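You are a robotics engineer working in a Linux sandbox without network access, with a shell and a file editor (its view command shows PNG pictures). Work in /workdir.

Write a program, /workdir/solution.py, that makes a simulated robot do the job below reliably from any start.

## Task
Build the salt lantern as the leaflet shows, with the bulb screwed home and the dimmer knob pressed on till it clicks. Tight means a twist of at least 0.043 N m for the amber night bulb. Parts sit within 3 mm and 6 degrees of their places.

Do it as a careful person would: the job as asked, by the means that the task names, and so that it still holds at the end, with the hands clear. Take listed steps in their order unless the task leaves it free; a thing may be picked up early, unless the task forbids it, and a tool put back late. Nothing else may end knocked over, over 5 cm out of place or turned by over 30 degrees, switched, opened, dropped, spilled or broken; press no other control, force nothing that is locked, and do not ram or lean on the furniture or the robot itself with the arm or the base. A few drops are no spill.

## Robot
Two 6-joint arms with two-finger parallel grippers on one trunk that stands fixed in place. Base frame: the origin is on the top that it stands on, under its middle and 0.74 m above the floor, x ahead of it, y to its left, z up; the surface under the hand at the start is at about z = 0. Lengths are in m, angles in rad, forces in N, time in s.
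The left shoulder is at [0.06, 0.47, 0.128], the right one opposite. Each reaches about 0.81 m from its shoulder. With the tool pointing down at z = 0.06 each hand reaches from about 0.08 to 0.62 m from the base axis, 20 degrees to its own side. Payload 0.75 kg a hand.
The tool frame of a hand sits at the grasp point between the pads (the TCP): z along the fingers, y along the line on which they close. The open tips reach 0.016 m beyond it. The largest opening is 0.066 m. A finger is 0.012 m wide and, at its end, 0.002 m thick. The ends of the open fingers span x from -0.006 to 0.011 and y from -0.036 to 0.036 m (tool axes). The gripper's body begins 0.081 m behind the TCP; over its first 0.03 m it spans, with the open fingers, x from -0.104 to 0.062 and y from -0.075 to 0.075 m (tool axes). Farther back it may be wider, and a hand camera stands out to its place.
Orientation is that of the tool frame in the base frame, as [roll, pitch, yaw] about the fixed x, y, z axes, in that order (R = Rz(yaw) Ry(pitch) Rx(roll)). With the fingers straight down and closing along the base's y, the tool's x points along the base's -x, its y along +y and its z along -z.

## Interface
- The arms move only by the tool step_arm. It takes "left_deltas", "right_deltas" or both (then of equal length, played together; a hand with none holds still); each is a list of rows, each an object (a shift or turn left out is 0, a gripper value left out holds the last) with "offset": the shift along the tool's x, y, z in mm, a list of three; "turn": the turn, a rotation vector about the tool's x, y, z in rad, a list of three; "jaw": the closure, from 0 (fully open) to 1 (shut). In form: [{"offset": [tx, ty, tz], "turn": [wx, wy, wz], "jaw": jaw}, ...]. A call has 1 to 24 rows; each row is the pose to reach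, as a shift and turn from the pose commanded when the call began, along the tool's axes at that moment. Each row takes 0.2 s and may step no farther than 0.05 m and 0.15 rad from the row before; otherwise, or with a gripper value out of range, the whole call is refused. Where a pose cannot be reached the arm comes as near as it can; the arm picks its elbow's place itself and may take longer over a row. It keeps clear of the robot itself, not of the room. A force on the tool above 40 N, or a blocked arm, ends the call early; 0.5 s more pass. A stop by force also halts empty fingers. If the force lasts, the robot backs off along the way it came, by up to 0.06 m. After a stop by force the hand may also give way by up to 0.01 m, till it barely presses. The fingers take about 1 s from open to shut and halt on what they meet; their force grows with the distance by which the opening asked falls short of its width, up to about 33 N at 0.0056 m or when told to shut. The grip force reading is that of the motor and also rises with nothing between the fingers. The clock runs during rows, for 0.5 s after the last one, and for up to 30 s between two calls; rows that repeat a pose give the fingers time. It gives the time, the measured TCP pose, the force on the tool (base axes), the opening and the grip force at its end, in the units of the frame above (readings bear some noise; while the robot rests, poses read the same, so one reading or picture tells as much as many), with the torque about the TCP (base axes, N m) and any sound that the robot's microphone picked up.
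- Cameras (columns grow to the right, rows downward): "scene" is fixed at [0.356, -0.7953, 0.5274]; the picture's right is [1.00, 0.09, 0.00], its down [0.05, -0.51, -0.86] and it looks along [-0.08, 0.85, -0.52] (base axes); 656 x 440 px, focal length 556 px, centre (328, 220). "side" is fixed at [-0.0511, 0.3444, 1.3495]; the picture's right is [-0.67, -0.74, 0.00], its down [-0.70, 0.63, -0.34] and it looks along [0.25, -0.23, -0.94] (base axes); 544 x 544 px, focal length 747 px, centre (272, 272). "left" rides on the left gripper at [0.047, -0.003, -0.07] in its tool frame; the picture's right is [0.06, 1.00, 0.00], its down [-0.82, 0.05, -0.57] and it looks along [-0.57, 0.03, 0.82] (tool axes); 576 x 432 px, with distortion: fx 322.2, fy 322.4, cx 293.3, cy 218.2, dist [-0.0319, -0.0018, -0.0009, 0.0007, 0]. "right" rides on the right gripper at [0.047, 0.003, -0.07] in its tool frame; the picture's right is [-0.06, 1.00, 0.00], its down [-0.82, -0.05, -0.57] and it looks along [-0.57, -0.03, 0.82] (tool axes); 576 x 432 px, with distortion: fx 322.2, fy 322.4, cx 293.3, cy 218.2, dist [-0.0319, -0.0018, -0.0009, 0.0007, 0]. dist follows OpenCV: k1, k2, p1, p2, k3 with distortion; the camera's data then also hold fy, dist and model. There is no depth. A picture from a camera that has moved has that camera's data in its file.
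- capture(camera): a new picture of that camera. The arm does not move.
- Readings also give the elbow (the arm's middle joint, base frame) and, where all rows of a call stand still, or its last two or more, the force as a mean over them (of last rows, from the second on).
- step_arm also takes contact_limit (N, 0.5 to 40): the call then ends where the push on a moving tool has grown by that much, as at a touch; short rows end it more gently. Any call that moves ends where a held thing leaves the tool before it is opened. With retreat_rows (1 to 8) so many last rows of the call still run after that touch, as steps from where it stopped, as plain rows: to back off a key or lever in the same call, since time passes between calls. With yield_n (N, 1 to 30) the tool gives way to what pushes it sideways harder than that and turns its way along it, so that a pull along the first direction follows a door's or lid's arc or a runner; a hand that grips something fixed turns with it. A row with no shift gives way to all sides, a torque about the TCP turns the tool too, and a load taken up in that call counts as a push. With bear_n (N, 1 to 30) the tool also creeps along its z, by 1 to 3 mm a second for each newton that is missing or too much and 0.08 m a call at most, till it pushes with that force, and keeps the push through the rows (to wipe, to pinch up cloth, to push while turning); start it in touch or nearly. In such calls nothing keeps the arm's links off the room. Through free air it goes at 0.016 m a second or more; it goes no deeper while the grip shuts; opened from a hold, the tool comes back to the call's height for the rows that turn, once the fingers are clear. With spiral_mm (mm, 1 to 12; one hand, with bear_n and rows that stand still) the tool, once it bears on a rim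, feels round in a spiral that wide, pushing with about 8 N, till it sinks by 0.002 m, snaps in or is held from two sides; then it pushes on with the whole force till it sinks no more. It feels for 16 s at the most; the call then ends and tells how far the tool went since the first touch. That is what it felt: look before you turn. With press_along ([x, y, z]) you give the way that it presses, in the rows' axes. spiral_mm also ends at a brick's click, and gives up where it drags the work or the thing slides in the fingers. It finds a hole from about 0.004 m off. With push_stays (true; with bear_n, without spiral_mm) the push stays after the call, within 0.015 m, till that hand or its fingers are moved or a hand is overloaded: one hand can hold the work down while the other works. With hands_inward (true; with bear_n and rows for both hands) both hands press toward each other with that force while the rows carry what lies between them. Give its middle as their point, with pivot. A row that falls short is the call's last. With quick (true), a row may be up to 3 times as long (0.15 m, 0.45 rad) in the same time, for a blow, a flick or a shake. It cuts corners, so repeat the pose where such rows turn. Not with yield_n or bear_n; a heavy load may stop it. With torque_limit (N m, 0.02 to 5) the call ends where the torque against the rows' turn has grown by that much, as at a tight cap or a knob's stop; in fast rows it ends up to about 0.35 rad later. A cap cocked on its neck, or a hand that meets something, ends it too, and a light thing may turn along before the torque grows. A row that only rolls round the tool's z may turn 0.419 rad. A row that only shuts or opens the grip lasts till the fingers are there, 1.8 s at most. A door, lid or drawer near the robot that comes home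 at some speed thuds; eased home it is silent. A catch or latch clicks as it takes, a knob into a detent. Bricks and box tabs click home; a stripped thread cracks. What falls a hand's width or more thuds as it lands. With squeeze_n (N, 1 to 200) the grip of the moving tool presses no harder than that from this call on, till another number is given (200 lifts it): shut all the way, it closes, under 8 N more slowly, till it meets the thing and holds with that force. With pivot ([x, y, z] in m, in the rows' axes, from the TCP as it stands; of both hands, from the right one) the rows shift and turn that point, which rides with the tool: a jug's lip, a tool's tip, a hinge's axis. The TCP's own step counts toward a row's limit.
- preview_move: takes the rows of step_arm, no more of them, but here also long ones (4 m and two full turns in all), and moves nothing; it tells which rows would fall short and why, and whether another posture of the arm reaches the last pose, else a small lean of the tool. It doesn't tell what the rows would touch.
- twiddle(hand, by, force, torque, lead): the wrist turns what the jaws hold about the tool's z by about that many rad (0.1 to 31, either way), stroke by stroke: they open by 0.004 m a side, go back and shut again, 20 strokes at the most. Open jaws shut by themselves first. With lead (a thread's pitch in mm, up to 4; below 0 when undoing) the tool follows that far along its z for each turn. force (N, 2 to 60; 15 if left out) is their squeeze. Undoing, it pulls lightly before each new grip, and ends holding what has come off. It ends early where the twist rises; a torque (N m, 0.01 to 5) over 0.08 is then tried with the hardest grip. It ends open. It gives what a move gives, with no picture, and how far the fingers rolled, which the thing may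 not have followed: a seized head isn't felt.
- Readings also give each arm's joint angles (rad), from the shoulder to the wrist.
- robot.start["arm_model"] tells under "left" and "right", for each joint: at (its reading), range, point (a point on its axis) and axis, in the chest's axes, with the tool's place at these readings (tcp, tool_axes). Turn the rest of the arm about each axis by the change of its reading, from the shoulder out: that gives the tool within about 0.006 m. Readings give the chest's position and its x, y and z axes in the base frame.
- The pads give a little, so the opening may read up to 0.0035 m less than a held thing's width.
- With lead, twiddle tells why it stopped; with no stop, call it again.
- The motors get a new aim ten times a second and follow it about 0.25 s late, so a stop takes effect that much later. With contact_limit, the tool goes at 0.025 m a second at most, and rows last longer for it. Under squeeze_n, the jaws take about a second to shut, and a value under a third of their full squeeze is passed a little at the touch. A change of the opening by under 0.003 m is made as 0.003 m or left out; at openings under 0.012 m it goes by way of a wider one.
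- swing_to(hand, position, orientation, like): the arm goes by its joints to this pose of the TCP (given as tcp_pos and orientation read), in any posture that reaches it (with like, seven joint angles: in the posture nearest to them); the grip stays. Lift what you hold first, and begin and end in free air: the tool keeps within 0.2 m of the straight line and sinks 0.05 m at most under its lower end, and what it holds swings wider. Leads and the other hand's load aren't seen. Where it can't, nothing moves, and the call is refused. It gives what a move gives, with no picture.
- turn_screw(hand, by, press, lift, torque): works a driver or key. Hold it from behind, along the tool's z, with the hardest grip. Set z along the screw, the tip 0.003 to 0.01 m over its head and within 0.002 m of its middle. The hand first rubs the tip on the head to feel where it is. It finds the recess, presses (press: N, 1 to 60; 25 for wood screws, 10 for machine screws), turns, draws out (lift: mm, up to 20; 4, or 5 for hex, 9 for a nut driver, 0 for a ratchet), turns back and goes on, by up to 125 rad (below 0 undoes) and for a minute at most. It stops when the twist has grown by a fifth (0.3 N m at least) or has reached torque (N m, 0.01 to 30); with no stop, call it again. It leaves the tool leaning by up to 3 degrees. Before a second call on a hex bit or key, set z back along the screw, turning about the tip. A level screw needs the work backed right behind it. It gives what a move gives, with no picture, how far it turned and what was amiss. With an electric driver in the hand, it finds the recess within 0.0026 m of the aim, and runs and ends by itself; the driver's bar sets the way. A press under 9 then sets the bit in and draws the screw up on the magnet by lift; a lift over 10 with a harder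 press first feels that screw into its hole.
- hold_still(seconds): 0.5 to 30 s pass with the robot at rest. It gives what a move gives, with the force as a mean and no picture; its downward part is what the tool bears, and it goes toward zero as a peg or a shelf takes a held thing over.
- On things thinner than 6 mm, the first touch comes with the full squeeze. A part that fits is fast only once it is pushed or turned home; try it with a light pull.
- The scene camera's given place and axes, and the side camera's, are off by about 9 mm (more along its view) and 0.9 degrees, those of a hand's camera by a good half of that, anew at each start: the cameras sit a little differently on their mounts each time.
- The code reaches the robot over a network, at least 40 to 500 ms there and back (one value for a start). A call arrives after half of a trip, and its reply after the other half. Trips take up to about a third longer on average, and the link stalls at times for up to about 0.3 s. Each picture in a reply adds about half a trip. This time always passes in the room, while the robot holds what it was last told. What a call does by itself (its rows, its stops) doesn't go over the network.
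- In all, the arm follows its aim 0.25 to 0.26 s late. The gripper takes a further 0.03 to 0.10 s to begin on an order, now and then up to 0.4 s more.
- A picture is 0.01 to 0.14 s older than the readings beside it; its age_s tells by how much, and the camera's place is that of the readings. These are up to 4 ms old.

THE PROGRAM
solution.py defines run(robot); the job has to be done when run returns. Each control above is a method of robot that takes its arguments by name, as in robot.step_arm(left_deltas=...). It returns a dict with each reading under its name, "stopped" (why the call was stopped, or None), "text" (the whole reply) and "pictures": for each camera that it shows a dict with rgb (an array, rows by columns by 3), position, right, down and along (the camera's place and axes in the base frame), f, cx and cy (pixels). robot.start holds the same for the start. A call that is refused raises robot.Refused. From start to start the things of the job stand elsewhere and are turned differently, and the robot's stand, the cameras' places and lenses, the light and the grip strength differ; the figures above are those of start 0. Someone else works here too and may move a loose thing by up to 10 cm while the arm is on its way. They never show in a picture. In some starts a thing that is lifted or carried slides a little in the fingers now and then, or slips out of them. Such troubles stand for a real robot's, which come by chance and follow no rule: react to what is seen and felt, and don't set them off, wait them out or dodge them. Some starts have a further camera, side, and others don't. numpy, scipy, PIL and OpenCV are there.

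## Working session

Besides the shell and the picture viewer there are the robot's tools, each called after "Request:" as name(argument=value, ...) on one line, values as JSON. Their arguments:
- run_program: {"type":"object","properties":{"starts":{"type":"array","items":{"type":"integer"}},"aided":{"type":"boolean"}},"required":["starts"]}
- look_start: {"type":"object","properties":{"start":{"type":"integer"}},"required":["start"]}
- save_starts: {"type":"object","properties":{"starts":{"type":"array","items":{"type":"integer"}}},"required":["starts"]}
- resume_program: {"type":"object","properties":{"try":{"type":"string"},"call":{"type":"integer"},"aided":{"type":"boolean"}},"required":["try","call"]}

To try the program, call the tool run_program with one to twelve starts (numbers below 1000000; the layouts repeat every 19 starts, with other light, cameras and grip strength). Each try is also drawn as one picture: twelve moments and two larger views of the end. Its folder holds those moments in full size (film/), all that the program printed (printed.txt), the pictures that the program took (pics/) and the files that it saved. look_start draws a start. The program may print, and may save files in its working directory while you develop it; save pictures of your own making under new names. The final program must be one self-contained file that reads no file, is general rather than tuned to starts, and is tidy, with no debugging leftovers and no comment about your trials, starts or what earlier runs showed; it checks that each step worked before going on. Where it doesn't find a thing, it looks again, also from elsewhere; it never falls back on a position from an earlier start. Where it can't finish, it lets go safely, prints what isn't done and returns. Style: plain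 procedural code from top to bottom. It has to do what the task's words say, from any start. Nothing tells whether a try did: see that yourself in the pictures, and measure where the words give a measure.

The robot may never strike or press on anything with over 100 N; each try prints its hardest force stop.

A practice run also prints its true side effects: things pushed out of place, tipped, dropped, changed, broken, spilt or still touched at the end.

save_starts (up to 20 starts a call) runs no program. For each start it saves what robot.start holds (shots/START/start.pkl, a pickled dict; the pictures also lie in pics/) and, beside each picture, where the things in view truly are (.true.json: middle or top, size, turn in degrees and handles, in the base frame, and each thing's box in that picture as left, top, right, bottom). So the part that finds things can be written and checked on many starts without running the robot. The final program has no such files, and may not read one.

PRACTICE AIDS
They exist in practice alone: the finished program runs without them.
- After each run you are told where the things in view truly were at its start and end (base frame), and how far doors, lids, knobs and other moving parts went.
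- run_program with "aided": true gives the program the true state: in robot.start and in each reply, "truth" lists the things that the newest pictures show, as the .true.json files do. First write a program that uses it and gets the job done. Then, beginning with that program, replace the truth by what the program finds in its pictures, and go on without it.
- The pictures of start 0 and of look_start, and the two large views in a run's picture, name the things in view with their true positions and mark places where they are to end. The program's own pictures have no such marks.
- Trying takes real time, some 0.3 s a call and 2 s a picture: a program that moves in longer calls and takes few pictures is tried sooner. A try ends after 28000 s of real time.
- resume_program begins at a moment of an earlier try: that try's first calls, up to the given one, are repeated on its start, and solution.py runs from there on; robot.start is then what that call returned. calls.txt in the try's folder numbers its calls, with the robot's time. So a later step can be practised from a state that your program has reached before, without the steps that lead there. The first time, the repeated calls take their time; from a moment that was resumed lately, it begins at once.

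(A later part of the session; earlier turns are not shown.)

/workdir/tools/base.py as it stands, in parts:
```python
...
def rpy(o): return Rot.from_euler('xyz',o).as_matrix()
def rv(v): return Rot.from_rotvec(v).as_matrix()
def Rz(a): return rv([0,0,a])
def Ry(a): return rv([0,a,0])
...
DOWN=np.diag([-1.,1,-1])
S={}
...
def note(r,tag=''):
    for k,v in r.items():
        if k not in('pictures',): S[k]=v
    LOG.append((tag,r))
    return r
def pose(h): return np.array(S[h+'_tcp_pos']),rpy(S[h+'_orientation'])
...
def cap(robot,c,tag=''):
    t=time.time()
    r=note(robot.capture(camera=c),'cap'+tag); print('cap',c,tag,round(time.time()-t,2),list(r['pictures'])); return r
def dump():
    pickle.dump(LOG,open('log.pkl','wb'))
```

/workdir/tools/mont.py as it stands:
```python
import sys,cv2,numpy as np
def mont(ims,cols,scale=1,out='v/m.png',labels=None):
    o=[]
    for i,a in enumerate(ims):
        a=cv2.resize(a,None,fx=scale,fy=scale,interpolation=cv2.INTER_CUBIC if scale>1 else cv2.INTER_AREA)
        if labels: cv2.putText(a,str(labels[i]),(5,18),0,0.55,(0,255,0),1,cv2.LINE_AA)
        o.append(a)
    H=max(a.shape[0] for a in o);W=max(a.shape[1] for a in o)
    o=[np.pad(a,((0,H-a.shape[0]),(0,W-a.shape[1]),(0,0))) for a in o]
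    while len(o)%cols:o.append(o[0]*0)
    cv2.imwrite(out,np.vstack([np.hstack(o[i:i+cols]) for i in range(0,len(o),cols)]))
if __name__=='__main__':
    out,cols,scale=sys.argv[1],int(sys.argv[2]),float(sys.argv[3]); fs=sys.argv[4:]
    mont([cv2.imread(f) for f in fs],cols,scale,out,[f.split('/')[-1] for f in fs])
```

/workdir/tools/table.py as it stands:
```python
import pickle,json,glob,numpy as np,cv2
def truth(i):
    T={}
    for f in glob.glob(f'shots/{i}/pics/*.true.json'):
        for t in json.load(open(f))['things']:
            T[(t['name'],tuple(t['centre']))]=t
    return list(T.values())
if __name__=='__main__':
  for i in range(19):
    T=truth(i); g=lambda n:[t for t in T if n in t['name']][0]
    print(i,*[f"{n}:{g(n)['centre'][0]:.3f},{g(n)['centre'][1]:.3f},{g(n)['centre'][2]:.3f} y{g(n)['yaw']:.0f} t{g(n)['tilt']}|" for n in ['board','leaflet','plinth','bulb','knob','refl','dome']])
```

View /workdir/v/a.png

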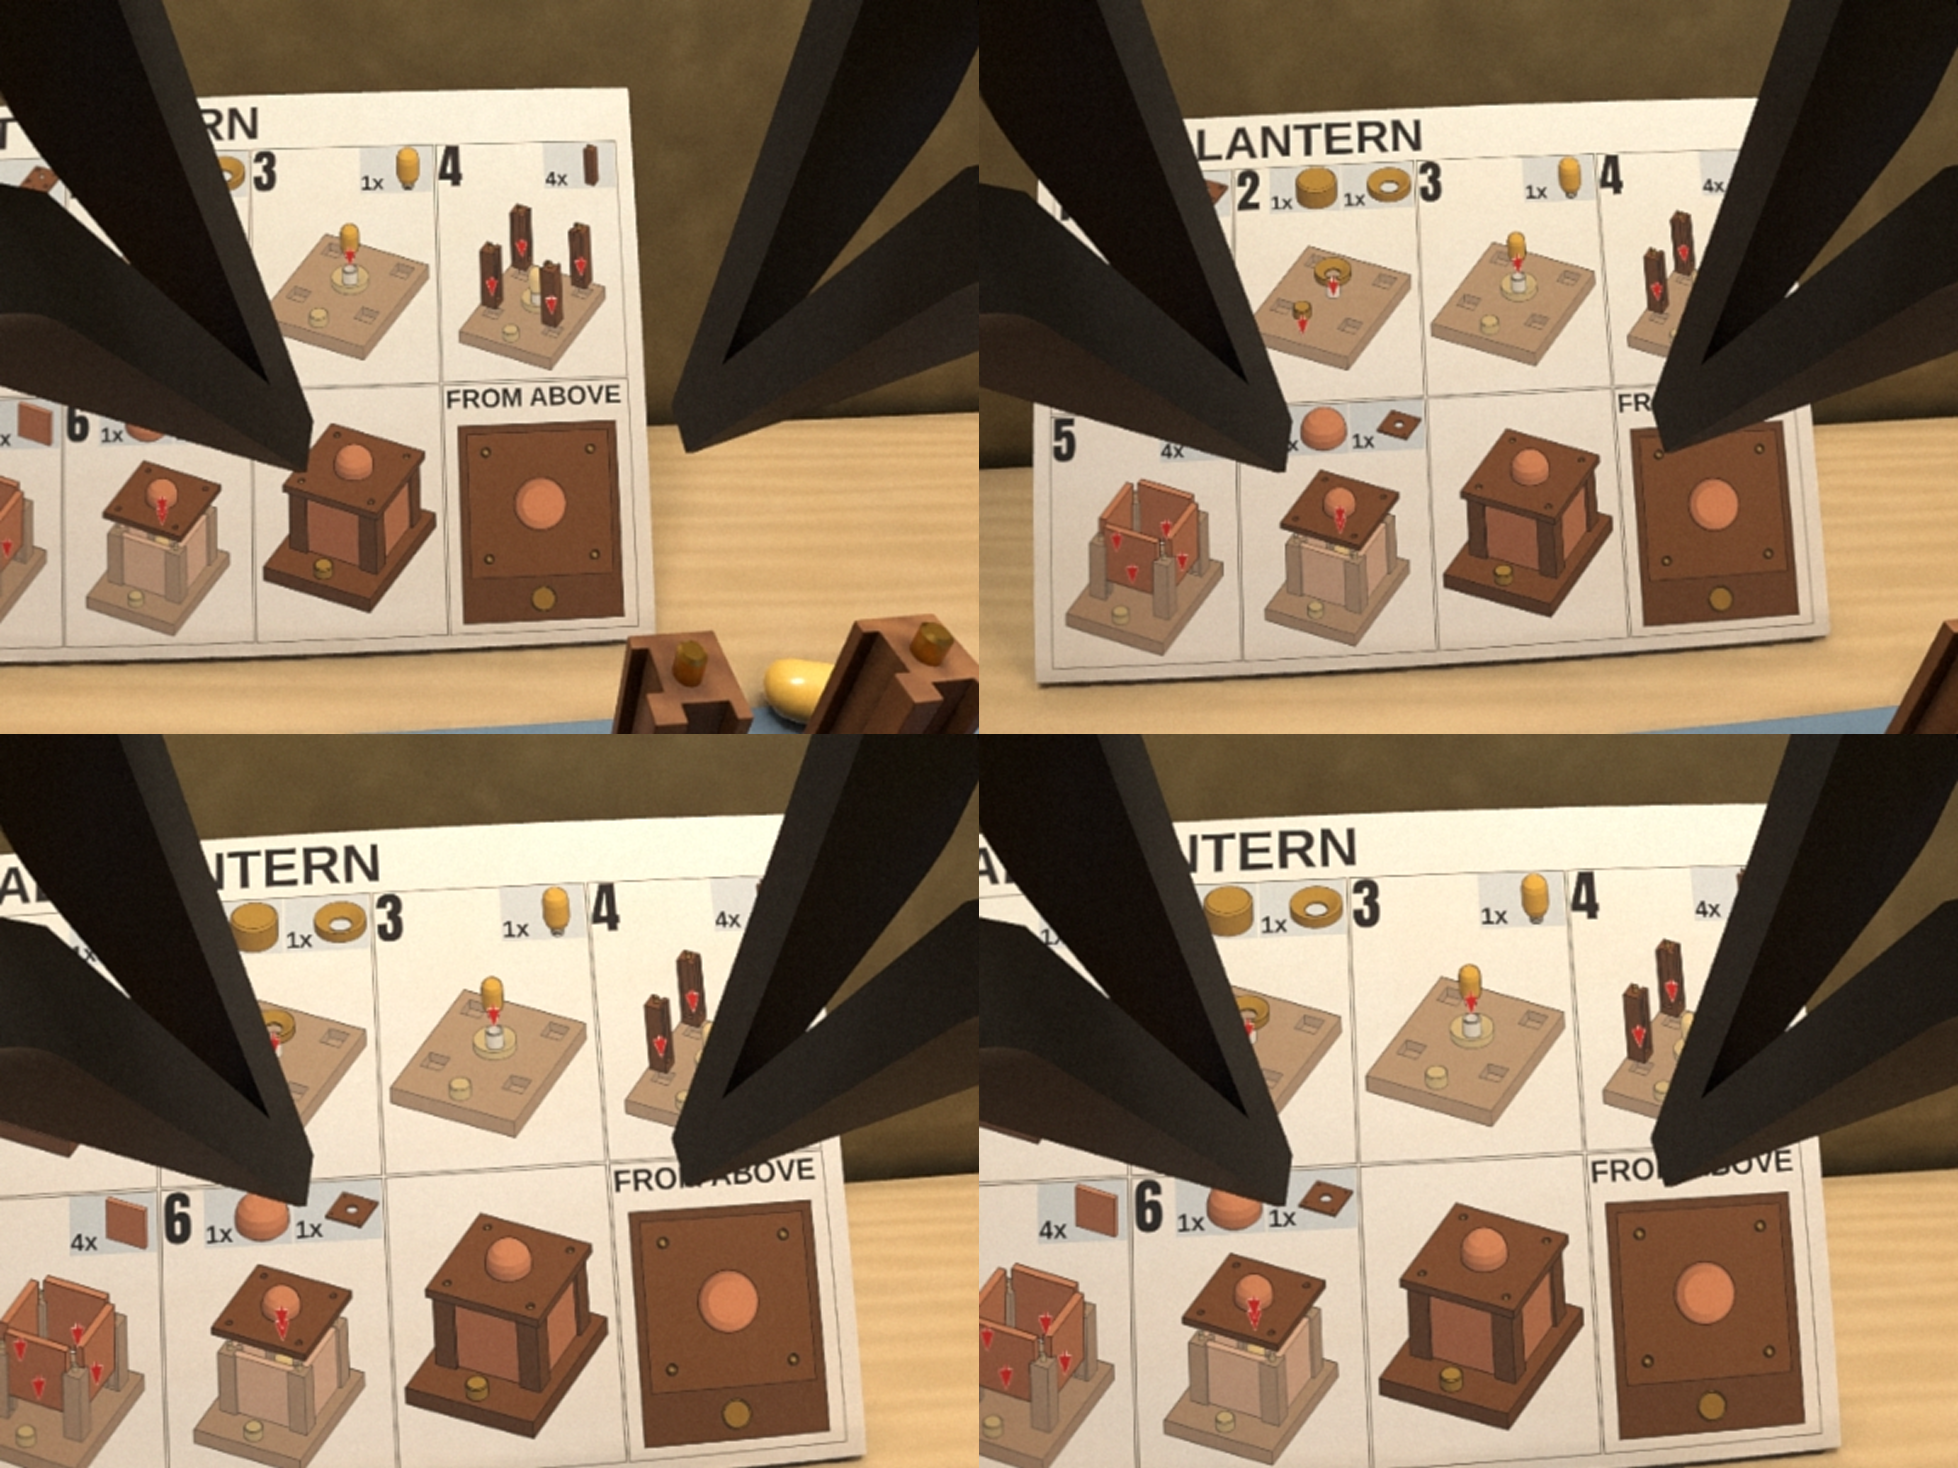

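View /workdir/v/b.png

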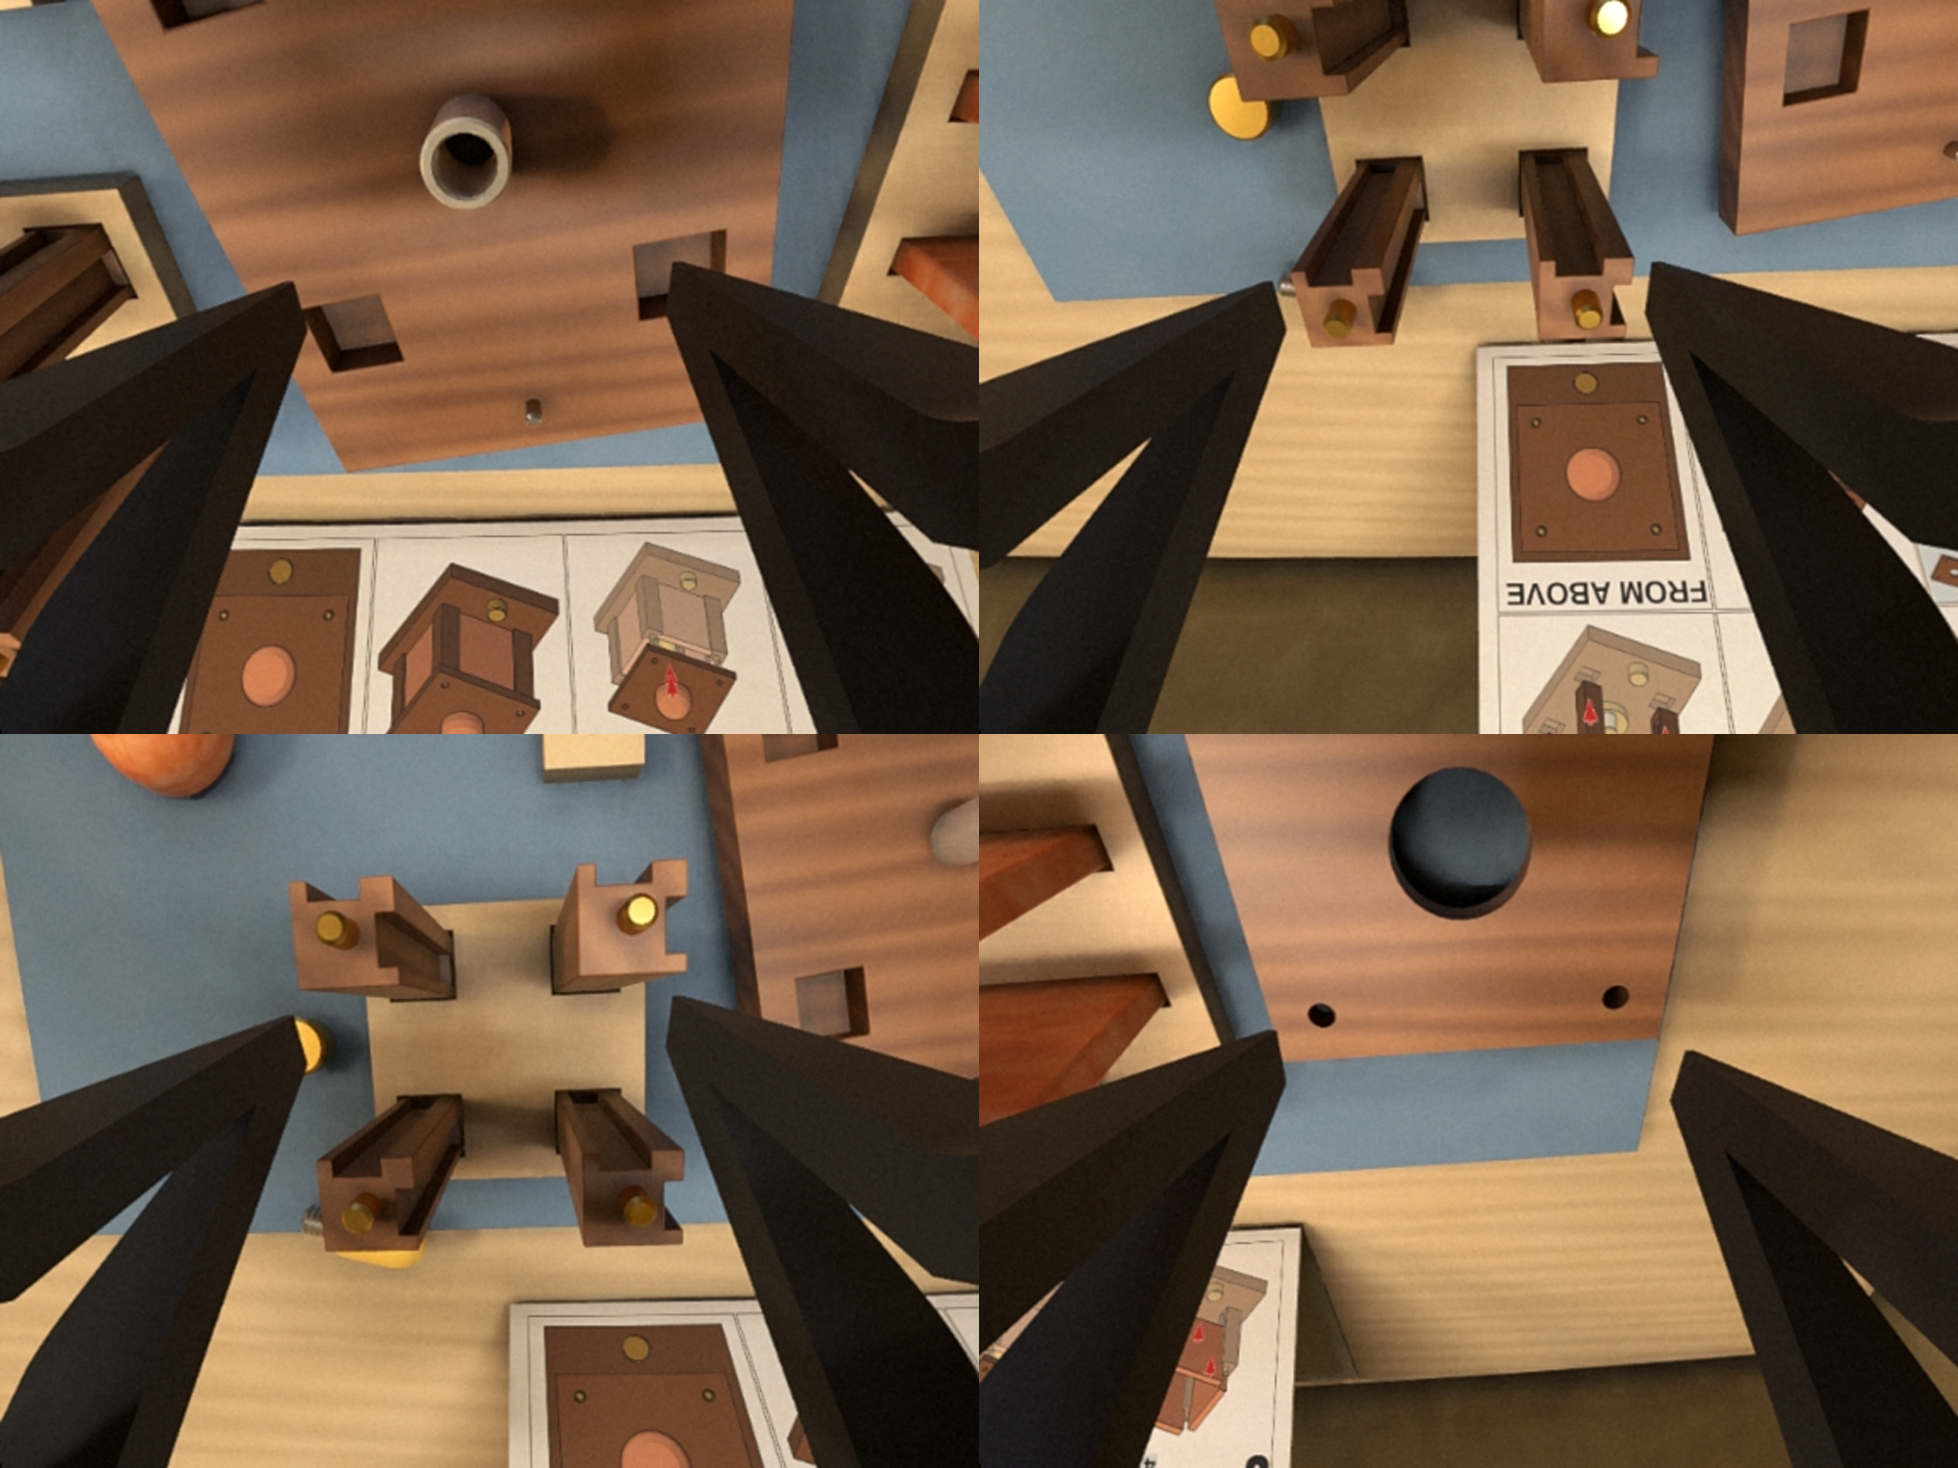

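```bash
cd /workdir
cat > tools/kin0.py <<'E'
import pickle,numpy as np,sys
sys.path.insert(0,'tools')
from base import *
np.set_printoptions(precision=4,suppress=True,linewidth=150)
for i in (0,1,2):
  s=pickle.load(open(f'shots/{i}/start.pkl','rb'))
  for h in ('left','right'):
    m=s['arm_model'][h]
    P=np.array(m['point']);A=np.array(m['axis']);q=np.array(m['at']);tcp=np.array(m['tcp']);T=np.array(m['tool_axes']).T
    # unwind to zero readings
    P=P.copy();A=A.copy()
    for j in (0,1,3,4,5,6):
        R=rv(-q[j]*A[j]/np.linalg.norm(A[j]));o=P[j].copy()
        P[j+1:]=(P[j+1:]-o)@R.T+o;A[j+1:]=A[j+1:]@R.T;tcp=R@(tcp-o)+o;T=R@T
    print(h);print(np.c_[P,A]);print(tcp);print(T)
E
python3 tools/kin0.py | head -50
```

```text
left
[[ 0.06    0.47   -0.048   0.      0.     -1.    ]
 [ 0.06    0.47    0.     -0.0001  1.      0.    ]
 [ 0.06    0.47    0.      0.      0.      0.    ]
 [ 0.1195  0.47    0.3    -0.0001  1.     -0.    ]
 [ 0.1196  0.47    0.5001 -0.0001 -0.     -0.9999]
 [ 0.1195  0.47    0.6    -0.0002  1.      0.    ]
 [ 0.1195  0.47    0.7048  0.      0.     -1.    ]]
[0.1194 0.47   0.7998]
[[ 1.      0.0007 -0.0008]
 [-0.0007  1.     -0.    ]
 [ 0.0008 -0.      1.    ]]
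right
[[ 0.06   -0.47   -0.048   0.      0.      1.    ]
 [ 0.06   -0.47    0.     -0.0001  1.      0.    ]
 [ 0.06   -0.47    0.      0.      0.      0.    ]
 [ 0.1196 -0.47    0.3    -0.0001  1.      0.    ]
 [ 0.1195 -0.47    0.5001  0.      0.      0.9999]
 [ 0.1195 -0.47    0.6    -0.      1.      0.    ]
 [ 0.1195 -0.47    0.7048 -0.     -0.0001  1.    ]]
[ 0.1195 -0.47    0.7998]
[[ 1.     -0.0009 -0.0008]
 [ 0.0009  1.     -0.0001]
 [ 0.0008  0.      1.    ]]
left
[[ 0.06    0.47   -0.048   0.      0.     -1.    ]
 [ 0.06    0.47    0.      0.0001  1.      0.    ]
 [ 0.06    0.47    0.      0.      0.      0.    ]
 [ 0.1195  0.47    0.3001  0.0001  1.      0.    ]
 [ 0.1196  0.47    0.5     0.      0.     -0.9999]
 [ 0.1196  0.47    0.6001  0.      1.     -0.    ]
 [ 0.1196  0.47    0.7048 -0.      0.     -1.    ]]
[0.1195 0.47   0.7998]
[[ 1.      0.0007 -0.0008]
 [-0.0007  1.      0.    ]
 [ 0.0008  0.0001  1.    ]]
right
[[ 0.06   -0.47   -0.048   0.      0.      1.    ]
 [ 0.06   -0.47    0.     -0.0001  1.      0.    ]
 [ 0.06   -0.47    0.      0.      0.      0.    ]
 [ 0.1195 -0.47    0.3001 -0.0001  1.     -0.    ]
 [ 0.1195 -0.47    0.5    -0.0001 -0.      1.    ]
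 [ 0.1195 -0.4701  0.6    -0.0001  1.      0.    ]
 [ 0.1195 -0.4701  0.7047 -0.0001 -0.      1.    ]]
[ 0.1195 -0.47    0.7997]
[[ 1.     -0.001  -0.0009]
 [ 0.001   1.     -0.    ]
 [ 0.0009 -0.      1.    ]]
left
[[ 0.06    0.47   -0.048   0.      0.     -1.    ]
```

```bash
cd /workdir; cat >> tools/base.py <<'E'
SH={'left':np.array([0.06,0.47,0.128]),'right':np.array([0.06,-0.47,0.128])}
SG={'left':np.array([-1,1,1,-1,1,-1.]),'right':np.ones(6)}
LO=np.array([-3.054,-1.815,0.035,-3.054,-1.833,-3.054]);HI=np.array([3.054,1.222,3.107,3.054,2.199,3.054])
L1=np.hypot(0.05955,0.3);A1=np.arctan2(0.05955,0.3);L2=0.3;L3=0.1998
def fk(h,q):
    R0=Rz(q[0]);R1=R0@Ry(q[1]);R2=R1@Ry(q[2]);R=R2@Rz(q[3])@Ry(q[4])@Rz(q[5])
    return SH[h]+R1@[0.05955,0,0.3]+R2[:,2]*L2+R[:,2]*L3,R
def ik(h,p,R):
    w=np.array(p)-R[:,2]*L3-SH[h];r=np.hypot(w[0],w[1]);d=np.linalg.norm(w)
    c=(d*d-L1*L1-L2*L2)/(2*L1*L2)
    if abs(c)>1: return None
    e=np.arccos(c);q0=np.arctan2(w[1],w[0])
    q1=np.arctan2(r,w[2])-np.arctan2(L2*np.sin(e),L1+L2*np.cos(e))-A1;q2=e+A1
    M=(Rz(q0)@Ry(q1+q2)).T@R
    return np.array([q0,q1,q2,np.arctan2(M[1,2],M[0,2]),np.arccos(np.clip(M[2,2],-1,1)),np.arctan2(M[2,1],-M[2,0])])
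def joints(r,h): return np.array(r[h+'_joint angles'])[[0,1,3,4,5,6]]*SG[h]
CMD={}
def cmd(robot,h,p,R,jaw=None,speed=0.04,rest=0,tag='cmd',**kw):
    if h not in CMD: CMD[h]=pose(h)
    p0,R0=CMD[h];p=np.array(p,float)
    d=R0.T@(p-p0); w=Rot.from_matrix(R0.T@R).as_rotvec()
    n=int(max(1,np.ceil(np.linalg.norm(d)/speed),np.ceil(np.linalg.norm(w)/0.14)))
    if n+rest>24:
        cmd(robot,h,p0+(p-p0)/2,R0@rv(w/2),jaw,speed,0,tag,**kw); return cmd(robot,h,p,R,jaw,speed,rest,tag,**kw)
    rows=[{'offset':list(map(float,d*1000*min(1,(i+1)/n))),'turn':list(map(float,w*min(1,(i+1)/n)))} for i in range(n+rest)]
    if jaw is not None:
        for r in rows: r['jaw']=jaw
    r=robot.step_arm(**{h+'_deltas':rows},**kw)
    CMD[h]=(p,R); r['cmd']=(h,p,R); note(r,tag)
    if r['stopped'] or 'out of reach' in r['text']: print('!!',r['stopped'],r['text'].split('right_elbow')[1][:300])
    return r
def tool(az,tilt,flip=False):
    R=Rz(az)@Ry(-tilt)@DOWN
    return R@Rz(np.pi) if flip else R
E
cat tools/base.py > solution.py; cat >> solution.py <<'E'
def run(robot):
    note(robot.start,'start')
    T={t['name']:t for t in robot.start['truth']}
    c=np.array(T['lantern plinth']['centre'])
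    rng=np.random.default_rng(int(robot.start['left_tcp_pos'][0]*1e4))
    for h,o,sg in (('right','left',1),('left','right',-1)):
        cmd(robot,o,[0.25,0.38*sg,0.27],tool(0,0))
        cmd(robot,h,[0.27,-0.15*sg,0.24],tool(0,0))
        n=0
        while n<16:
            az=rng.uniform(-1.2,2.4)*sg;tl=rng.uniform(-0.3,0.7)
            R=tool(az,tl)
            al=R@[-0.57,0,0.82];look=c+np.r_[rng.uniform(-.03,.03,2),0]
            up=R@[0.82,0,0.57]; dirn=al+0.3*up; dirn/=np.linalg.norm(dirn)
            z=rng.uniform(0.18,0.24)
            off=R@[0.047,0,-0.07]
            p=look-dirn*((z+off[2]-look[2])/-dirn[2])-off
            q=ik(h,p,R)
            if q is None or q[2]<0.55 or (q<LO+0.2).any() or (q>HI-0.2).any() or q[4]<0.4 or p[0]<0.2 or p[0]>0.42 or abs(q[3])>1.3: continue
            p0,R0=CMD[h];w=Rot.from_matrix(R0.T@R).as_rotvec()
            qs=[ik(h,p0+(p-p0)*s,R0@rv(w*s)) for s in np.linspace(0,1,12)]
            if any(x is None for x in qs) or np.abs(np.diff(qs,axis=0)).max()>0.6 or min(x[2] for x in qs)<0.5: continue
            n+=1
            cmd(robot,h,p,R,rest=1); cap(robot,h)
            if n%4==0:
                for k in range(8):
                    p=p+rng.normal(0,[0.001,0.002,0.004,0.008][k//2],3)*[1,1,0.5]
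                    cmd(robot,h,p,R,tag='small')
                note(robot.hold_still(seconds=2),'hold')
                cap(robot,h)
        cmd(robot,h,[0.27,-0.2*sg,0.25],tool(0,0))
        for j in (0.5,1.0,0.0):
            cmd(robot,h,[0.27,-0.2*sg,0.25],tool(0,0),jaw=j,rest=4,tag='jaw'); cap(robot,h); print(S[h+'_finger_gap'],S[h+'_gripper_force'])
    dump()
E
```

```text
(no output)
```

Request:
run_program(starts=[0,2,4], aided=true)

```text
start 0: the program ran to its end; ended at 181 s after 162 calls; force stops 0; side effects: none; picture: runs/004_start0/film.png
truly, at the start (base frame, m): lantern plinth middle [0.332, 0.027, 0.034], turned -90.0 degrees; brass reflector middle [0.2, -0.252, 0.011], turned 133.0 degrees; grooved post middle [0.364, -0.124, 0.069], turned -90.0 degrees; grooved post middle [0.363, -0.194, 0.069], turned -90.0 degrees; grooved post middle [0.434, -0.124, 0.069], turned -90.0 degrees; grooved post middle [0.433, -0.194, 0.069], turned -90.0 degrees; salt tile middle [0.276, 0.202, 0.056], turned -90.0 degrees; salt tile middle [0.326, 0.202, 0.056], turned -90.0 degrees; salt tile middle [0.376, 0.201, 0.056], turned -90.0 degrees; salt tile middle [0.426, 0.201, 0.056], turned -90.0 degrees; lantern roof middle [0.332, 0.362, 0.026], turned -90.0 degrees; salt dome middle [0.24, -0.346, 0.027], turned 77.0 degrees; amber night bulb middle [0.383, -0.273, 0.019], turned 68.0 degrees; brass dimmer knob middle [0.458, -0.324, 0.014], turned 37.0 degrees; project board middle [0.35, 0.026, 0.011], turned -90.0 degrees; lantern leaflet middle [0.614, 0.08, 0.133], turned -92.0 degrees
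truly, at the end (base frame, m): lantern plinth middle [0.332, 0.027, 0.034], turned -90.0 degrees; brass reflector middle [0.2, -0.252, 0.011], turned 133.0 degrees; grooved post middle [0.364, -0.124, 0.069], turned -90.0 degrees; grooved post middle [0.363, -0.194, 0.069], turned -90.0 degrees; grooved post middle [0.434, -0.124, 0.069], turned -90.0 degrees; grooved post middle [0.433, -0.194, 0.069], turned -90.0 degrees; salt tile middle [0.276, 0.202, 0.056], turned -90.0 degrees; salt tile middle [0.326, 0.202, 0.056], turned -90.0 degrees; salt tile middle [0.376, 0.201, 0.056], turned -90.0 degrees; salt tile middle [0.426, 0.201, 0.056], turned -90.0 degrees; lantern roof middle [0.332, 0.362, 0.026], turned -90.0 degrees; salt dome middle [0.24, -0.346, 0.027], turned 77.0 degrees; amber night bulb middle [0.383, -0.273, 0.019], turned 68.0 degrees; brass dimmer knob middle [0.458, -0.324, 0.014], turned 37.0 degrees; project board middle [0.35, 0.026, 0.011], turned -90.0 degrees; lantern leaflet middle [0.614, 0.08, 0.133], turned -92.0 degrees
cap right  0.75 ['right']
cap right  0.63 ['right']
cap right  0.68 ['right']
cap right  0.89 ['right']
cap right  0.64 ['right']
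cap right  1.13 ['right']
cap right  0.75 ['right']
cap right  0.86 ['right']
cap right  0.9 ['right']
cap right  0.73 ['right']
cap right  0.91 ['right']
cap right  0.72 ['right']
cap right  0.86 ['right']
cap right  0.65 ['right']
cap right  1.05 ['right']
cap right  0.66 ['right']
cap right  0.64 ['right']
cap right  0.79 ['right']
cap right  0.77 ['right']
cap right  0.55 ['right']
cap right  0.6 ['right']
0.033 0.0
cap right  0.53 ['right']
0.0 26.3
cap right  0.77 ['right']
0.066 0.0
cap left  0.64 ['left']
cap left  0.68 ['left']
cap left  0.61 ['left']
cap left  0.64 ['left']
cap left  0.66 ['left']
cap left  0.96 ['left']
cap left  0.67 ['left']
cap left  0.55 ['left']
cap left  0.72 ['left']
cap left  0.63 ['left']
cap left  0.72 ['left']
cap left  0.65 ['left']
cap left  0.85 ['left']
cap left  0.73 ['left']
cap left  0.69 ['left']
cap left  0.58 ['left']
cap left  0.72 ['left']
cap left  0.6 ['left']
cap left  0.56 ['left']
cap left  0.56 ['left']
cap left  0.53 ['left']
0.033 0.1
cap left  0.72 ['left']
0.0 25.8
cap left  0.54 ['left']
0.066 0.1

start 2: the program ran to its end; ended at 201 s after 162 calls; force stops 0; side effects: none; picture: runs/004_start2/film.png
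truly, at the start (base frame, m): lantern plinth middle [0.34, -0.007, 0.034], turned 100.0 degrees; brass reflector middle [0.216, -0.237, 0.012], turned -37.0 degrees; grooved post middle [0.361, -0.15, 0.069], turned -90.0 degrees; grooved post middle [0.362, -0.22, 0.069], turned -90.0 degrees; grooved post middle [0.431, -0.149, 0.069], turned -90.0 degrees; grooved post middle [0.432, -0.219, 0.069], turned -90.0 degrees; salt tile middle [0.269, 0.174, 0.056], turned -90.0 degrees; salt tile middle [0.319, 0.175, 0.056], turned -90.0 degrees; salt tile middle [0.369, 0.175, 0.056], turned -90.0 degrees; salt tile middle [0.419, 0.176, 0.056], turned -90.0 degrees; lantern roof middle [0.323, 0.335, 0.026], turned -90.0 degrees; salt dome middle [0.258, -0.323, 0.027], turned -63.0 degrees; amber night bulb middle [0.482, -0.254, 0.019], turned -106.0 degrees; brass dimmer knob middle [0.394, -0.278, 0.014], turned 101.0 degrees; project board middle [0.345, 0.0, 0.011], turned -90.0 degrees; lantern leaflet middle [0.623, 0.023, 0.133], turned -90.0 degrees
truly, at the end (base frame, m): lantern plinth middle [0.34, -0.007, 0.034], turned 100.0 degrees; brass reflector middle [0.216, -0.237, 0.012], turned -37.0 degrees; grooved post middle [0.361, -0.15, 0.069], turned -90.0 degrees; grooved post middle [0.362, -0.22, 0.069], turned -90.0 degrees; grooved post middle [0.431, -0.149, 0.069], turned -90.0 degrees; grooved post middle [0.432, -0.219, 0.069], turned -90.0 degrees; salt tile middle [0.269, 0.174, 0.056], turned -90.0 degrees; salt tile middle [0.319, 0.175, 0.056], turned -90.0 degrees; salt tile middle [0.369, 0.175, 0.056], turned -90.0 degrees; salt tile middle [0.419, 0.176, 0.056], turned -90.0 degrees; lantern roof middle [0.323, 0.335, 0.026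], turned -90.0 degrees; salt dome middle [0.258, -0.323, 0.027], turned -63.0 degrees; amber night bulb middle [0.482, -0.254, 0.019], turned -106.0 degrees; brass dimmer knob middle [0.394, -0.278, 0.014], turned 101.0 degrees; project board middle [0.345, 0.0, 0.011], turned -90.0 degrees; lantern leaflet middle [0.623, 0.023, 0.133], turned -90.0 degrees
cap right  0.86 ['right']
cap right  0.62 ['right']
cap right  0.89 ['right']
cap right  0.63 ['right']
cap right  0.72 ['right']
cap right  0.9 ['right']
cap right  0.7 ['right']
cap right  0.61 ['right']
cap right  1.12 ['right']
cap right  1.37 ['right']
cap right  0.76 ['right']
cap right  0.91 ['right']
cap right  0.74 ['right']
cap right  0.77 ['right']
cap right  0.69 ['right']
cap right  0.89 ['right']
cap right  0.87 ['right']
cap right  0.94 ['right']
cap right  0.73 ['right']
cap right  0.64 ['right']
cap right  0.63 ['right']
0.033 0.1
cap right  0.76 ['right']
0.0 26.2
cap right  0.85 ['right']
0.0659 0.1
cap left  0.79 ['left']
cap left  0.65 ['left']
cap left  0.94 ['left']
cap left  1.15 ['left']
cap left  0.7 ['left']
cap left  0.65 ['left']
cap left  0.63 ['left']
cap left  0.6 ['left']
cap left  0.76 ['left']
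cap left  0.66 ['left']
cap left  0.68 ['left']
cap left  0.63 ['left']
cap left  1.26 ['left']
cap left  0.67 ['left']
cap left  0.7 ['left']
cap left  0.64 ['left']
cap left  0.85 ['left']
cap left  0.66 ['left']
cap left  0.63 ['left']
cap left  0.65 ['left']
cap left  0.71 ['left']
0.033 0.1
cap left  0.64 ['left']
0.0 26.0
cap left  0.68 ['left']
0.0659 0.1

start 4: the program ran to its end; ended at 208 s after 162 calls; force stops 0; side effects: none; picture: runs/004_start4/film.png
truly, at the start (base frame, m): lantern plinth middle [0.261, 0.007, 0.034], turned -174.0 degrees; brass reflector middle [0.082, -0.208, 0.006], turned 4.0 degrees; grooved post middle [0.321, -0.15, 0.069], turned -90.0 degrees; grooved post middle [0.321, -0.22, 0.069], turned -90.0 degrees; grooved post middle [0.391, -0.15, 0.069], turned -90.0 degrees; grooved post middle [0.391, -0.22, 0.069], turned -90.0 degrees; salt tile middle [0.231, 0.175, 0.056], turned -90.0 degrees; salt tile middle [0.281, 0.175, 0.056], turned -90.0 degrees; salt tile middle [0.331, 0.175, 0.056], turned -90.0 degrees; salt tile middle [0.381, 0.175, 0.056], turned -90.0 degrees; lantern roof middle [0.286, 0.335, 0.026], turned -90.0 degrees; salt dome middle [0.184, -0.365, 0.027], turned 120.0 degrees; amber night bulb middle [0.119, -0.193, 0.013], turned 11.0 degrees; brass dimmer knob middle [0.413, -0.284, 0.014], turned -40.0 degrees; project board middle [0.306, 0.0, 0.011], turned -90.0 degrees; lantern leaflet middle [0.567, 0.03, 0.133], turned -89.0 degrees
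truly, at the end (base frame, m): lantern plinth middle [0.261, 0.007, 0.034], turned -174.0 degrees; brass reflector middle [0.082, -0.208, 0.006], turned 4.0 degrees; grooved post middle [0.321, -0.15, 0.069], turned -90.0 degrees; grooved post middle [0.321, -0.22, 0.069], turned -90.0 degrees; grooved post middle [0.391, -0.15, 0.069], turned -90.0 degrees; grooved post middle [0.391, -0.22, 0.069], turned -90.0 degrees; salt tile middle [0.231, 0.175, 0.056], turned -90.0 degrees; salt tile middle [0.281, 0.175, 0.056], turned -90.0 degrees; salt tile middle [0.331, 0.175, 0.056], turned -90.0 degrees; salt tile middle [0.381, 0.175, 0.056], turned -90.0 degrees; lantern roof middle [0.286, 0.335, 0.026], turned -90.0 degrees; salt dome middle [0.184, -0.365, 0.027], turned 120.0 degrees; amber night bulb middle [0.119, -0.193, 0.013], turned 11.0 degrees; brass dimmer knob middle [0.413, -0.284, 0.014], turned -40.0 degrees; project board middle [0.306, 0.0, 0.011], turned -90.0 degrees; lantern leaflet middle [0.567, 0.03, 0.133], turned -89.0 degrees
cap right  0.79 ['right']
cap right  0.65 ['right']
cap right  0.77 ['right']
cap right  0.67 ['right']
cap right  0.65 ['right']
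cap right  0.99 ['right']
cap right  0.62 ['right']
cap right  1.19 ['right']
cap right  0.67 ['right']
cap right  0.91 ['right']
cap right  0.63 ['right']
cap right  0.65 ['right']
cap right  0.62 ['right']
cap right  0.98 ['right']
cap right  0.65 ['right']
cap right  0.94 ['right']
cap right  0.69 ['right']
cap right  0.67 ['right']
cap right  0.83 ['right']
cap right  0.73 ['right']
cap right  0.65 ['right']
0.0328 0.1
cap right  0.66 ['right']
0.0 26.5
cap right  0.53 ['right']
0.066 0.0
cap left  0.59 ['left']
cap left  1.21 ['left']
cap left  0.98 ['left']
cap left  0.81 ['left']
cap left  0.72 ['left']
cap left  0.64 ['left']
cap left  0.81 ['left']
cap left  0.61 ['left']
cap left  0.77 ['left']
cap left  0.64 ['left']
cap left  0.66 ['left']
cap left  0.92 ['left']
cap left  0.62 ['left']
cap left  0.62 ['left']
cap left  0.63 ['left']
cap left  0.73 ['left']
cap left  0.63 ['left']
cap left  0.67 ['left']
cap left  0.6 ['left']
cap left  0.71 ['left']
cap left  0.65 ['left']
0.0328 0.2
cap left  0.65 ['left']
0.0 25.8
cap left  0.73 ['left']
0.066 0.0
```

```bash
cd /workdir; cat > tools/ctl.py <<'E'
import pickle,numpy as np,sys
sys.path.insert(0,'tools')
from base import *
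np.set_printoptions(precision=1,suppress=True,linewidth=170,formatter={'float':lambda x:f'{x:6.1f}'})
L=pickle.load(open(sys.argv[1]+'/log.pkl','rb'))
prev={};pc={}
n=0
for t,r in L:
    if t=='hold': 
        print('hold',(joints(r,h)-prev[h])*1000); continue
    if 'cmd' not in r: continue
    h,p,R=r['cmd']
    if h!=sys.argv[2]: continue
    qc=ik(h,p,R);q=joints(r,h); pm,Rm=fk(h,q); qi=ik(h,r[h+'_tcp_pos'],rpy(r[h+'_orientation']))
    if h in prev:
        print(t[:3],'dc',np.clip((qc-pc[h])*1000,-999,999),'dq',np.clip((q-prev[h])*1000,-999,999),'e',(q-qc)*1000,'ep',(np.array(r[h+'_tcp_pos'])-p)*1000)
    prev[h]=q;pc[h]=qc
    n+=1
    if n>40:break
E
python3 tools/ctl.py runs/004_start0 right
```

```text
cmd dc [ 331.5  121.9   87.6 -385.1 -486.8   -0.1] dq [ 330.0   96.0   96.0 -380.0 -484.0    0.0] e [  -0.6   -7.6   -7.2    5.1   12.6   -6.0] ep [  -0.5   -1.4    5.2]
cmd dc [-249.5  178.7 -428.8  402.7  376.3 -999.0] dq [-246.0  183.0 -419.0  392.0  367.0 -999.0] e [   2.9   -3.4    2.6   -5.6    3.3    4.1] ep [  -1.4   -0.7    0.9]
cmd dc [-238.8    1.6    6.6  273.0  -22.2 -940.1] dq [-241.0    2.0    2.0  272.0  -18.0 -940.0] e [   0.7   -2.9   -2.0   -6.7    7.6    4.2] ep [  -0.8   -1.4    1.3]
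cmd dc [  77.9   45.9  -88.4 -128.7    5.4  381.8] dq [  79.0   49.0  -89.0 -125.0    6.0  377.0] e [   1.8    0.1   -2.6   -3.0    8.1   -0.5] ep [  -0.8   -0.9    0.8]
sma dc [  -1.7    2.9   -8.6    0.3    5.9   -0.8] dq [   0.0    0.0   -7.0    0.0    7.0    0.0] e [   3.6   -2.8   -1.1   -3.3    9.3    0.2] ep [  -1.6   -1.0    1.6]
sma dc [   1.1   -3.5    7.7   -0.2   -4.3    0.4] dq [   0.0    0.0    0.0    0.0    0.0    0.0] e [   2.5    0.7   -8.8   -3.1   13.6   -0.1] ep [  -0.7   -0.7    2.2]
sma dc [  -6.0    9.3   -8.3    1.2   -0.0   -6.0] dq [  -5.0    5.0   -2.0    0.0    0.0    0.0] e [   3.5   -3.6   -2.4   -4.3   13.6    5.9] ep [  -2.5   -1.5    2.3]
sma dc [  -1.5   -0.8   -6.7    0.2    7.6   -0.3] dq [  -2.0    2.0   -7.0    0.0    1.0   -2.0] e [   3.0   -0.8   -2.7   -4.6    7.0    4.2] ep [  -1.4   -0.4    0.8]
sma dc [   4.5   31.7  -57.6   -1.1   24.8    8.6] dq [   0.0   28.0  -50.0    0.0   23.0    2.0] e [  -1.5   -4.6    4.9   -3.5    5.2   -2.4] ep [  -0.2   -2.4    1.0]
sma dc [  -4.3   24.7  -37.8    0.8   13.6   -2.1] dq [   0.0   26.0  -39.0    0.0   12.0    1.0] e [   2.8   -3.3    3.7   -4.3    3.6    0.7] ep [  -2.0   -0.9    0.5]
sma dc [ -22.7  -11.4   24.5    4.6   -9.3  -24.3] dq [ -23.0    0.0    6.0    2.0    0.0  -19.0] e [   2.6    8.1  -14.8   -6.8   12.8    5.9] ep [   0.4   -0.0    0.7]
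sma dc [ -26.8   69.7  -91.3    5.1   25.8  -22.4] dq [ -30.0   56.0  -70.0    5.0   18.0  -24.0] e [  -0.6   -5.6    6.4   -7.0    5.1    4.3] ep [  -0.5   -2.9    0.9]
hold [   0.0    1.0   -4.0    2.0    2.0    0.0]
cmd dc [ 332.1 -624.4  857.0 -291.3 -486.9  989.2] dq [ 330.0 -604.0  844.0 -285.0 -484.0  975.0] e [  -2.8   14.8   -6.5   -0.6    8.0   -9.9] ep [   1.2    1.0   -4.0]
cmd dc [-171.1  107.0  -23.4  225.9  -39.3 -534.5] dq [-165.0   83.0   -6.0  220.0  -40.0 -516.0] e [   3.3   -9.2   10.9   -6.5    7.3    8.6] ep [  -2.4   -3.3   -0.2]
cmd dc [ 144.1 -307.7  432.4 -290.5 -347.0  564.7] dq [ 141.0 -288.0  413.0 -289.0 -344.0  555.0] e [   0.2   10.6   -8.5   -5.0   10.3   -1.1] ep [   1.0    0.7   -1.8]
cmd dc [-294.5  190.8 -336.5  368.4  372.3 -747.1] dq [-295.0  170.0 -319.0  366.0  362.0 -737.0] e [  -0.3  -10.2    8.9   -7.4   -0.0    9.0] ep [  -1.0   -2.9    0.7]
sma dc [  -4.1   -2.3    2.8    1.8    0.2   -4.7] dq [   0.0    0.0    0.0    2.0    0.0   -2.0] e [   3.8   -7.9    6.1   -7.3   -0.3   11.7] ep [  -1.6   -1.3    0.9]
sma dc [  -0.1   -3.7    5.5    0.2   -1.7   -0.5] dq [   0.0    0.0    0.0    0.0    1.0   -1.0] e [   3.9   -4.2    0.6   -7.5    2.5   11.1] ep [  -0.7   -0.3    1.4]
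sma dc [   5.7    8.8  -11.2   -2.7    1.3    6.9] dq [   0.0    3.0   -4.0    0.0    0.0    0.0] e [  -1.8  -10.0    7.9   -4.7    1.1    4.2] ep [  -0.8   -2.9    0.6]
sma dc [   2.2    0.8   -2.4   -1.1    1.2    2.8] dq [   0.0    2.0    0.0    0.0    0.0    0.0] e [  -4.1   -8.8   10.3   -3.6   -0.1    1.4] ep [  -0.4   -3.4    0.3]
sma dc [   5.5  -11.2    7.8   -2.8    2.3    6.9] dq [   7.0    0.0    0.0   -2.0    2.0   10.0] e [  -2.6    2.3    2.5   -2.9   -0.3    4.5] ep [   0.9   -1.1   -1.2]
sma dc [  -8.0   14.3   -8.4    4.1   -4.4  -10.1] dq [  -2.0    2.0   -1.0    0.0    0.0   -3.0] e [   3.3  -10.0    9.9   -6.9    4.1   11.7] ep [  -3.0   -2.7    0.4]
sma dc [  39.9  -43.0   54.6  -16.5  -18.4   42.5] dq [  37.0  -21.0   36.0  -12.0  -12.0   31.0] e [   0.5   12.0   -8.7   -2.5   10.4    0.2] ep [   1.0    0.5   -2.2]
sma dc [  -5.4  -19.2   21.0    2.6   -0.8   -6.5] dq [  -2.0  -21.0   23.0    0.0   -4.0   -2.0] e [   3.9   10.2   -6.7   -5.0    7.2    4.6] ep [  -0.1    1.1   -2.2]
hold [   0.0    0.0    3.0    0.0   -1.0    0.0]
cmd dc [ 451.2  736.2 -999.0 -442.1  647.5  999.0] dq [ 450.0  731.0 -999.0 -444.0  653.0  999.0] e [   2.7    5.1  -11.6   -6.9   12.8   -6.8] ep [  -0.3   -0.4    1.3]
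cmd dc [-656.3   48.1   15.2  775.7   -9.3 -999.0] dq [-659.0   42.0   23.0  779.0  -19.0 -999.0] e [  -0.0   -1.1   -3.8   -3.7    3.1    8.4] ep [   0.3   -0.6    1.0]
cmd dc [  23.3  -90.7   24.5 -124.3   13.6  130.3] dq [  22.0  -59.0   12.0 -117.0   17.0  124.0] e [  -1.3   30.6  -16.3    3.7    6.5    2.1] ep [   2.9    2.2   -9.8]
cmd dc [ -25.3  -19.5  -19.8   -3.4  -34.8  189.0] dq [ -22.0  -23.0   -8.0   -7.0  -29.0  185.0] e [   2.0   27.1   -4.5    0.1   12.3   -1.9] ep [   0.1    1.0  -12.7]
sma dc [   3.8   -5.1    9.9   -0.6   -5.9    1.7] dq [   0.0   -2.0    0.0    0.0    0.0    2.0] e [  -1.8   30.2  -14.5    0.7   18.2   -1.6] ep [   2.0    0.1  -11.5]
sma dc [   1.8    2.5   -6.3   -0.1    2.9    3.0] dq [   0.0    0.0    0.0    0.0    0.0    2.0] e [  -3.6   27.7   -8.2    0.8   15.3   -2.6] ep [   2.2   -0.6  -11.8]
sma dc [   1.2  -16.3   23.9   -0.4   -7.5   -1.7] dq [   1.0   -8.0    5.0    0.0   -2.0    0.0] e [  -3.8   36.0  -27.0    1.2   20.7   -0.9] ep [   3.7    0.6  -10.3]
sma dc [   2.3  -16.3   26.3   -0.6  -10.1   -1.5] dq [   2.0  -20.0   28.0    0.0  -10.0    0.0] e [  -4.1   32.3  -25.3    1.7   20.9    0.7] ep [   3.6    0.4   -9.2]
sma dc [  -7.4   20.7  -38.5    1.4   19.3   -0.2] dq [  -2.0    0.0  -21.0    0.0    8.0    0.0] e [   1.3   11.6   -7.8    0.3    9.6    0.9] ep [  -0.4    0.9   -3.9]
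sma dc [  -0.8   -1.8    1.9    0.1    0.2   -0.8] dq [   0.0    0.0   -9.0    0.0    6.0    0.0] e [   2.1   13.5  -18.8    0.2   15.4    1.7] ep [  -0.1    1.1   -2.2]
sma dc [  20.4   63.8  -88.0   -1.7   15.2   27.6] dq [  16.0   54.0  -82.0    0.0   13.0   26.0] e [  -2.3    3.7  -12.7    1.9   13.2    0.1] ep [   0.2   -1.2    1.4]
sma dc [ -11.8   -8.0    6.2    1.6    5.9  -10.0] dq [  -9.0    2.0   -2.0    0.0    6.0   -5.0] e [   0.4   13.7  -20.9    0.3   13.3    5.1] ep [   0.8    1.0   -1.0]
hold [   0.0    0.0    0.0    0.0    0.0    0.0]
cmd dc [ 315.5  -70.7  245.0 -359.5 -180.5  999.0] dq [ 315.0  -92.0  267.0 -358.0 -192.0  999.0] e [  -0.1   -7.5    1.1    1.8    1.8   -5.3] ep [  -0.6   -0.9    2.7]
cmd dc [ -26.4 -170.8  166.1   94.5 -109.0 -304.3] dq [ -23.0 -136.0  149.0   86.0  -93.0 -290.0] e [   3.4   27.3  -16.0   -6.7   17.8    9.1] ep [   0.5    1.6   -8.3]
cmd dc [  64.3  304.9 -446.4   -8.2  305.8  999.0] dq [  61.0  279.0 -438.0   -9.0  299.0  999.0] e [   0.0    1.4   -7.6   -7.5   11.0   -5.3] ep [   0.7   -1.5    1.7]
cmd dc [ 132.2 -729.4  999.0 -281.2 -803.9 -999.0] dq [ 136.0 -716.0  999.0 -279.0 -800.0 -999.0] e [   3.8   14.8   -9.4   -5.2   15.0    6.8] ep [  -0.3    1.0   -3.2]
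```

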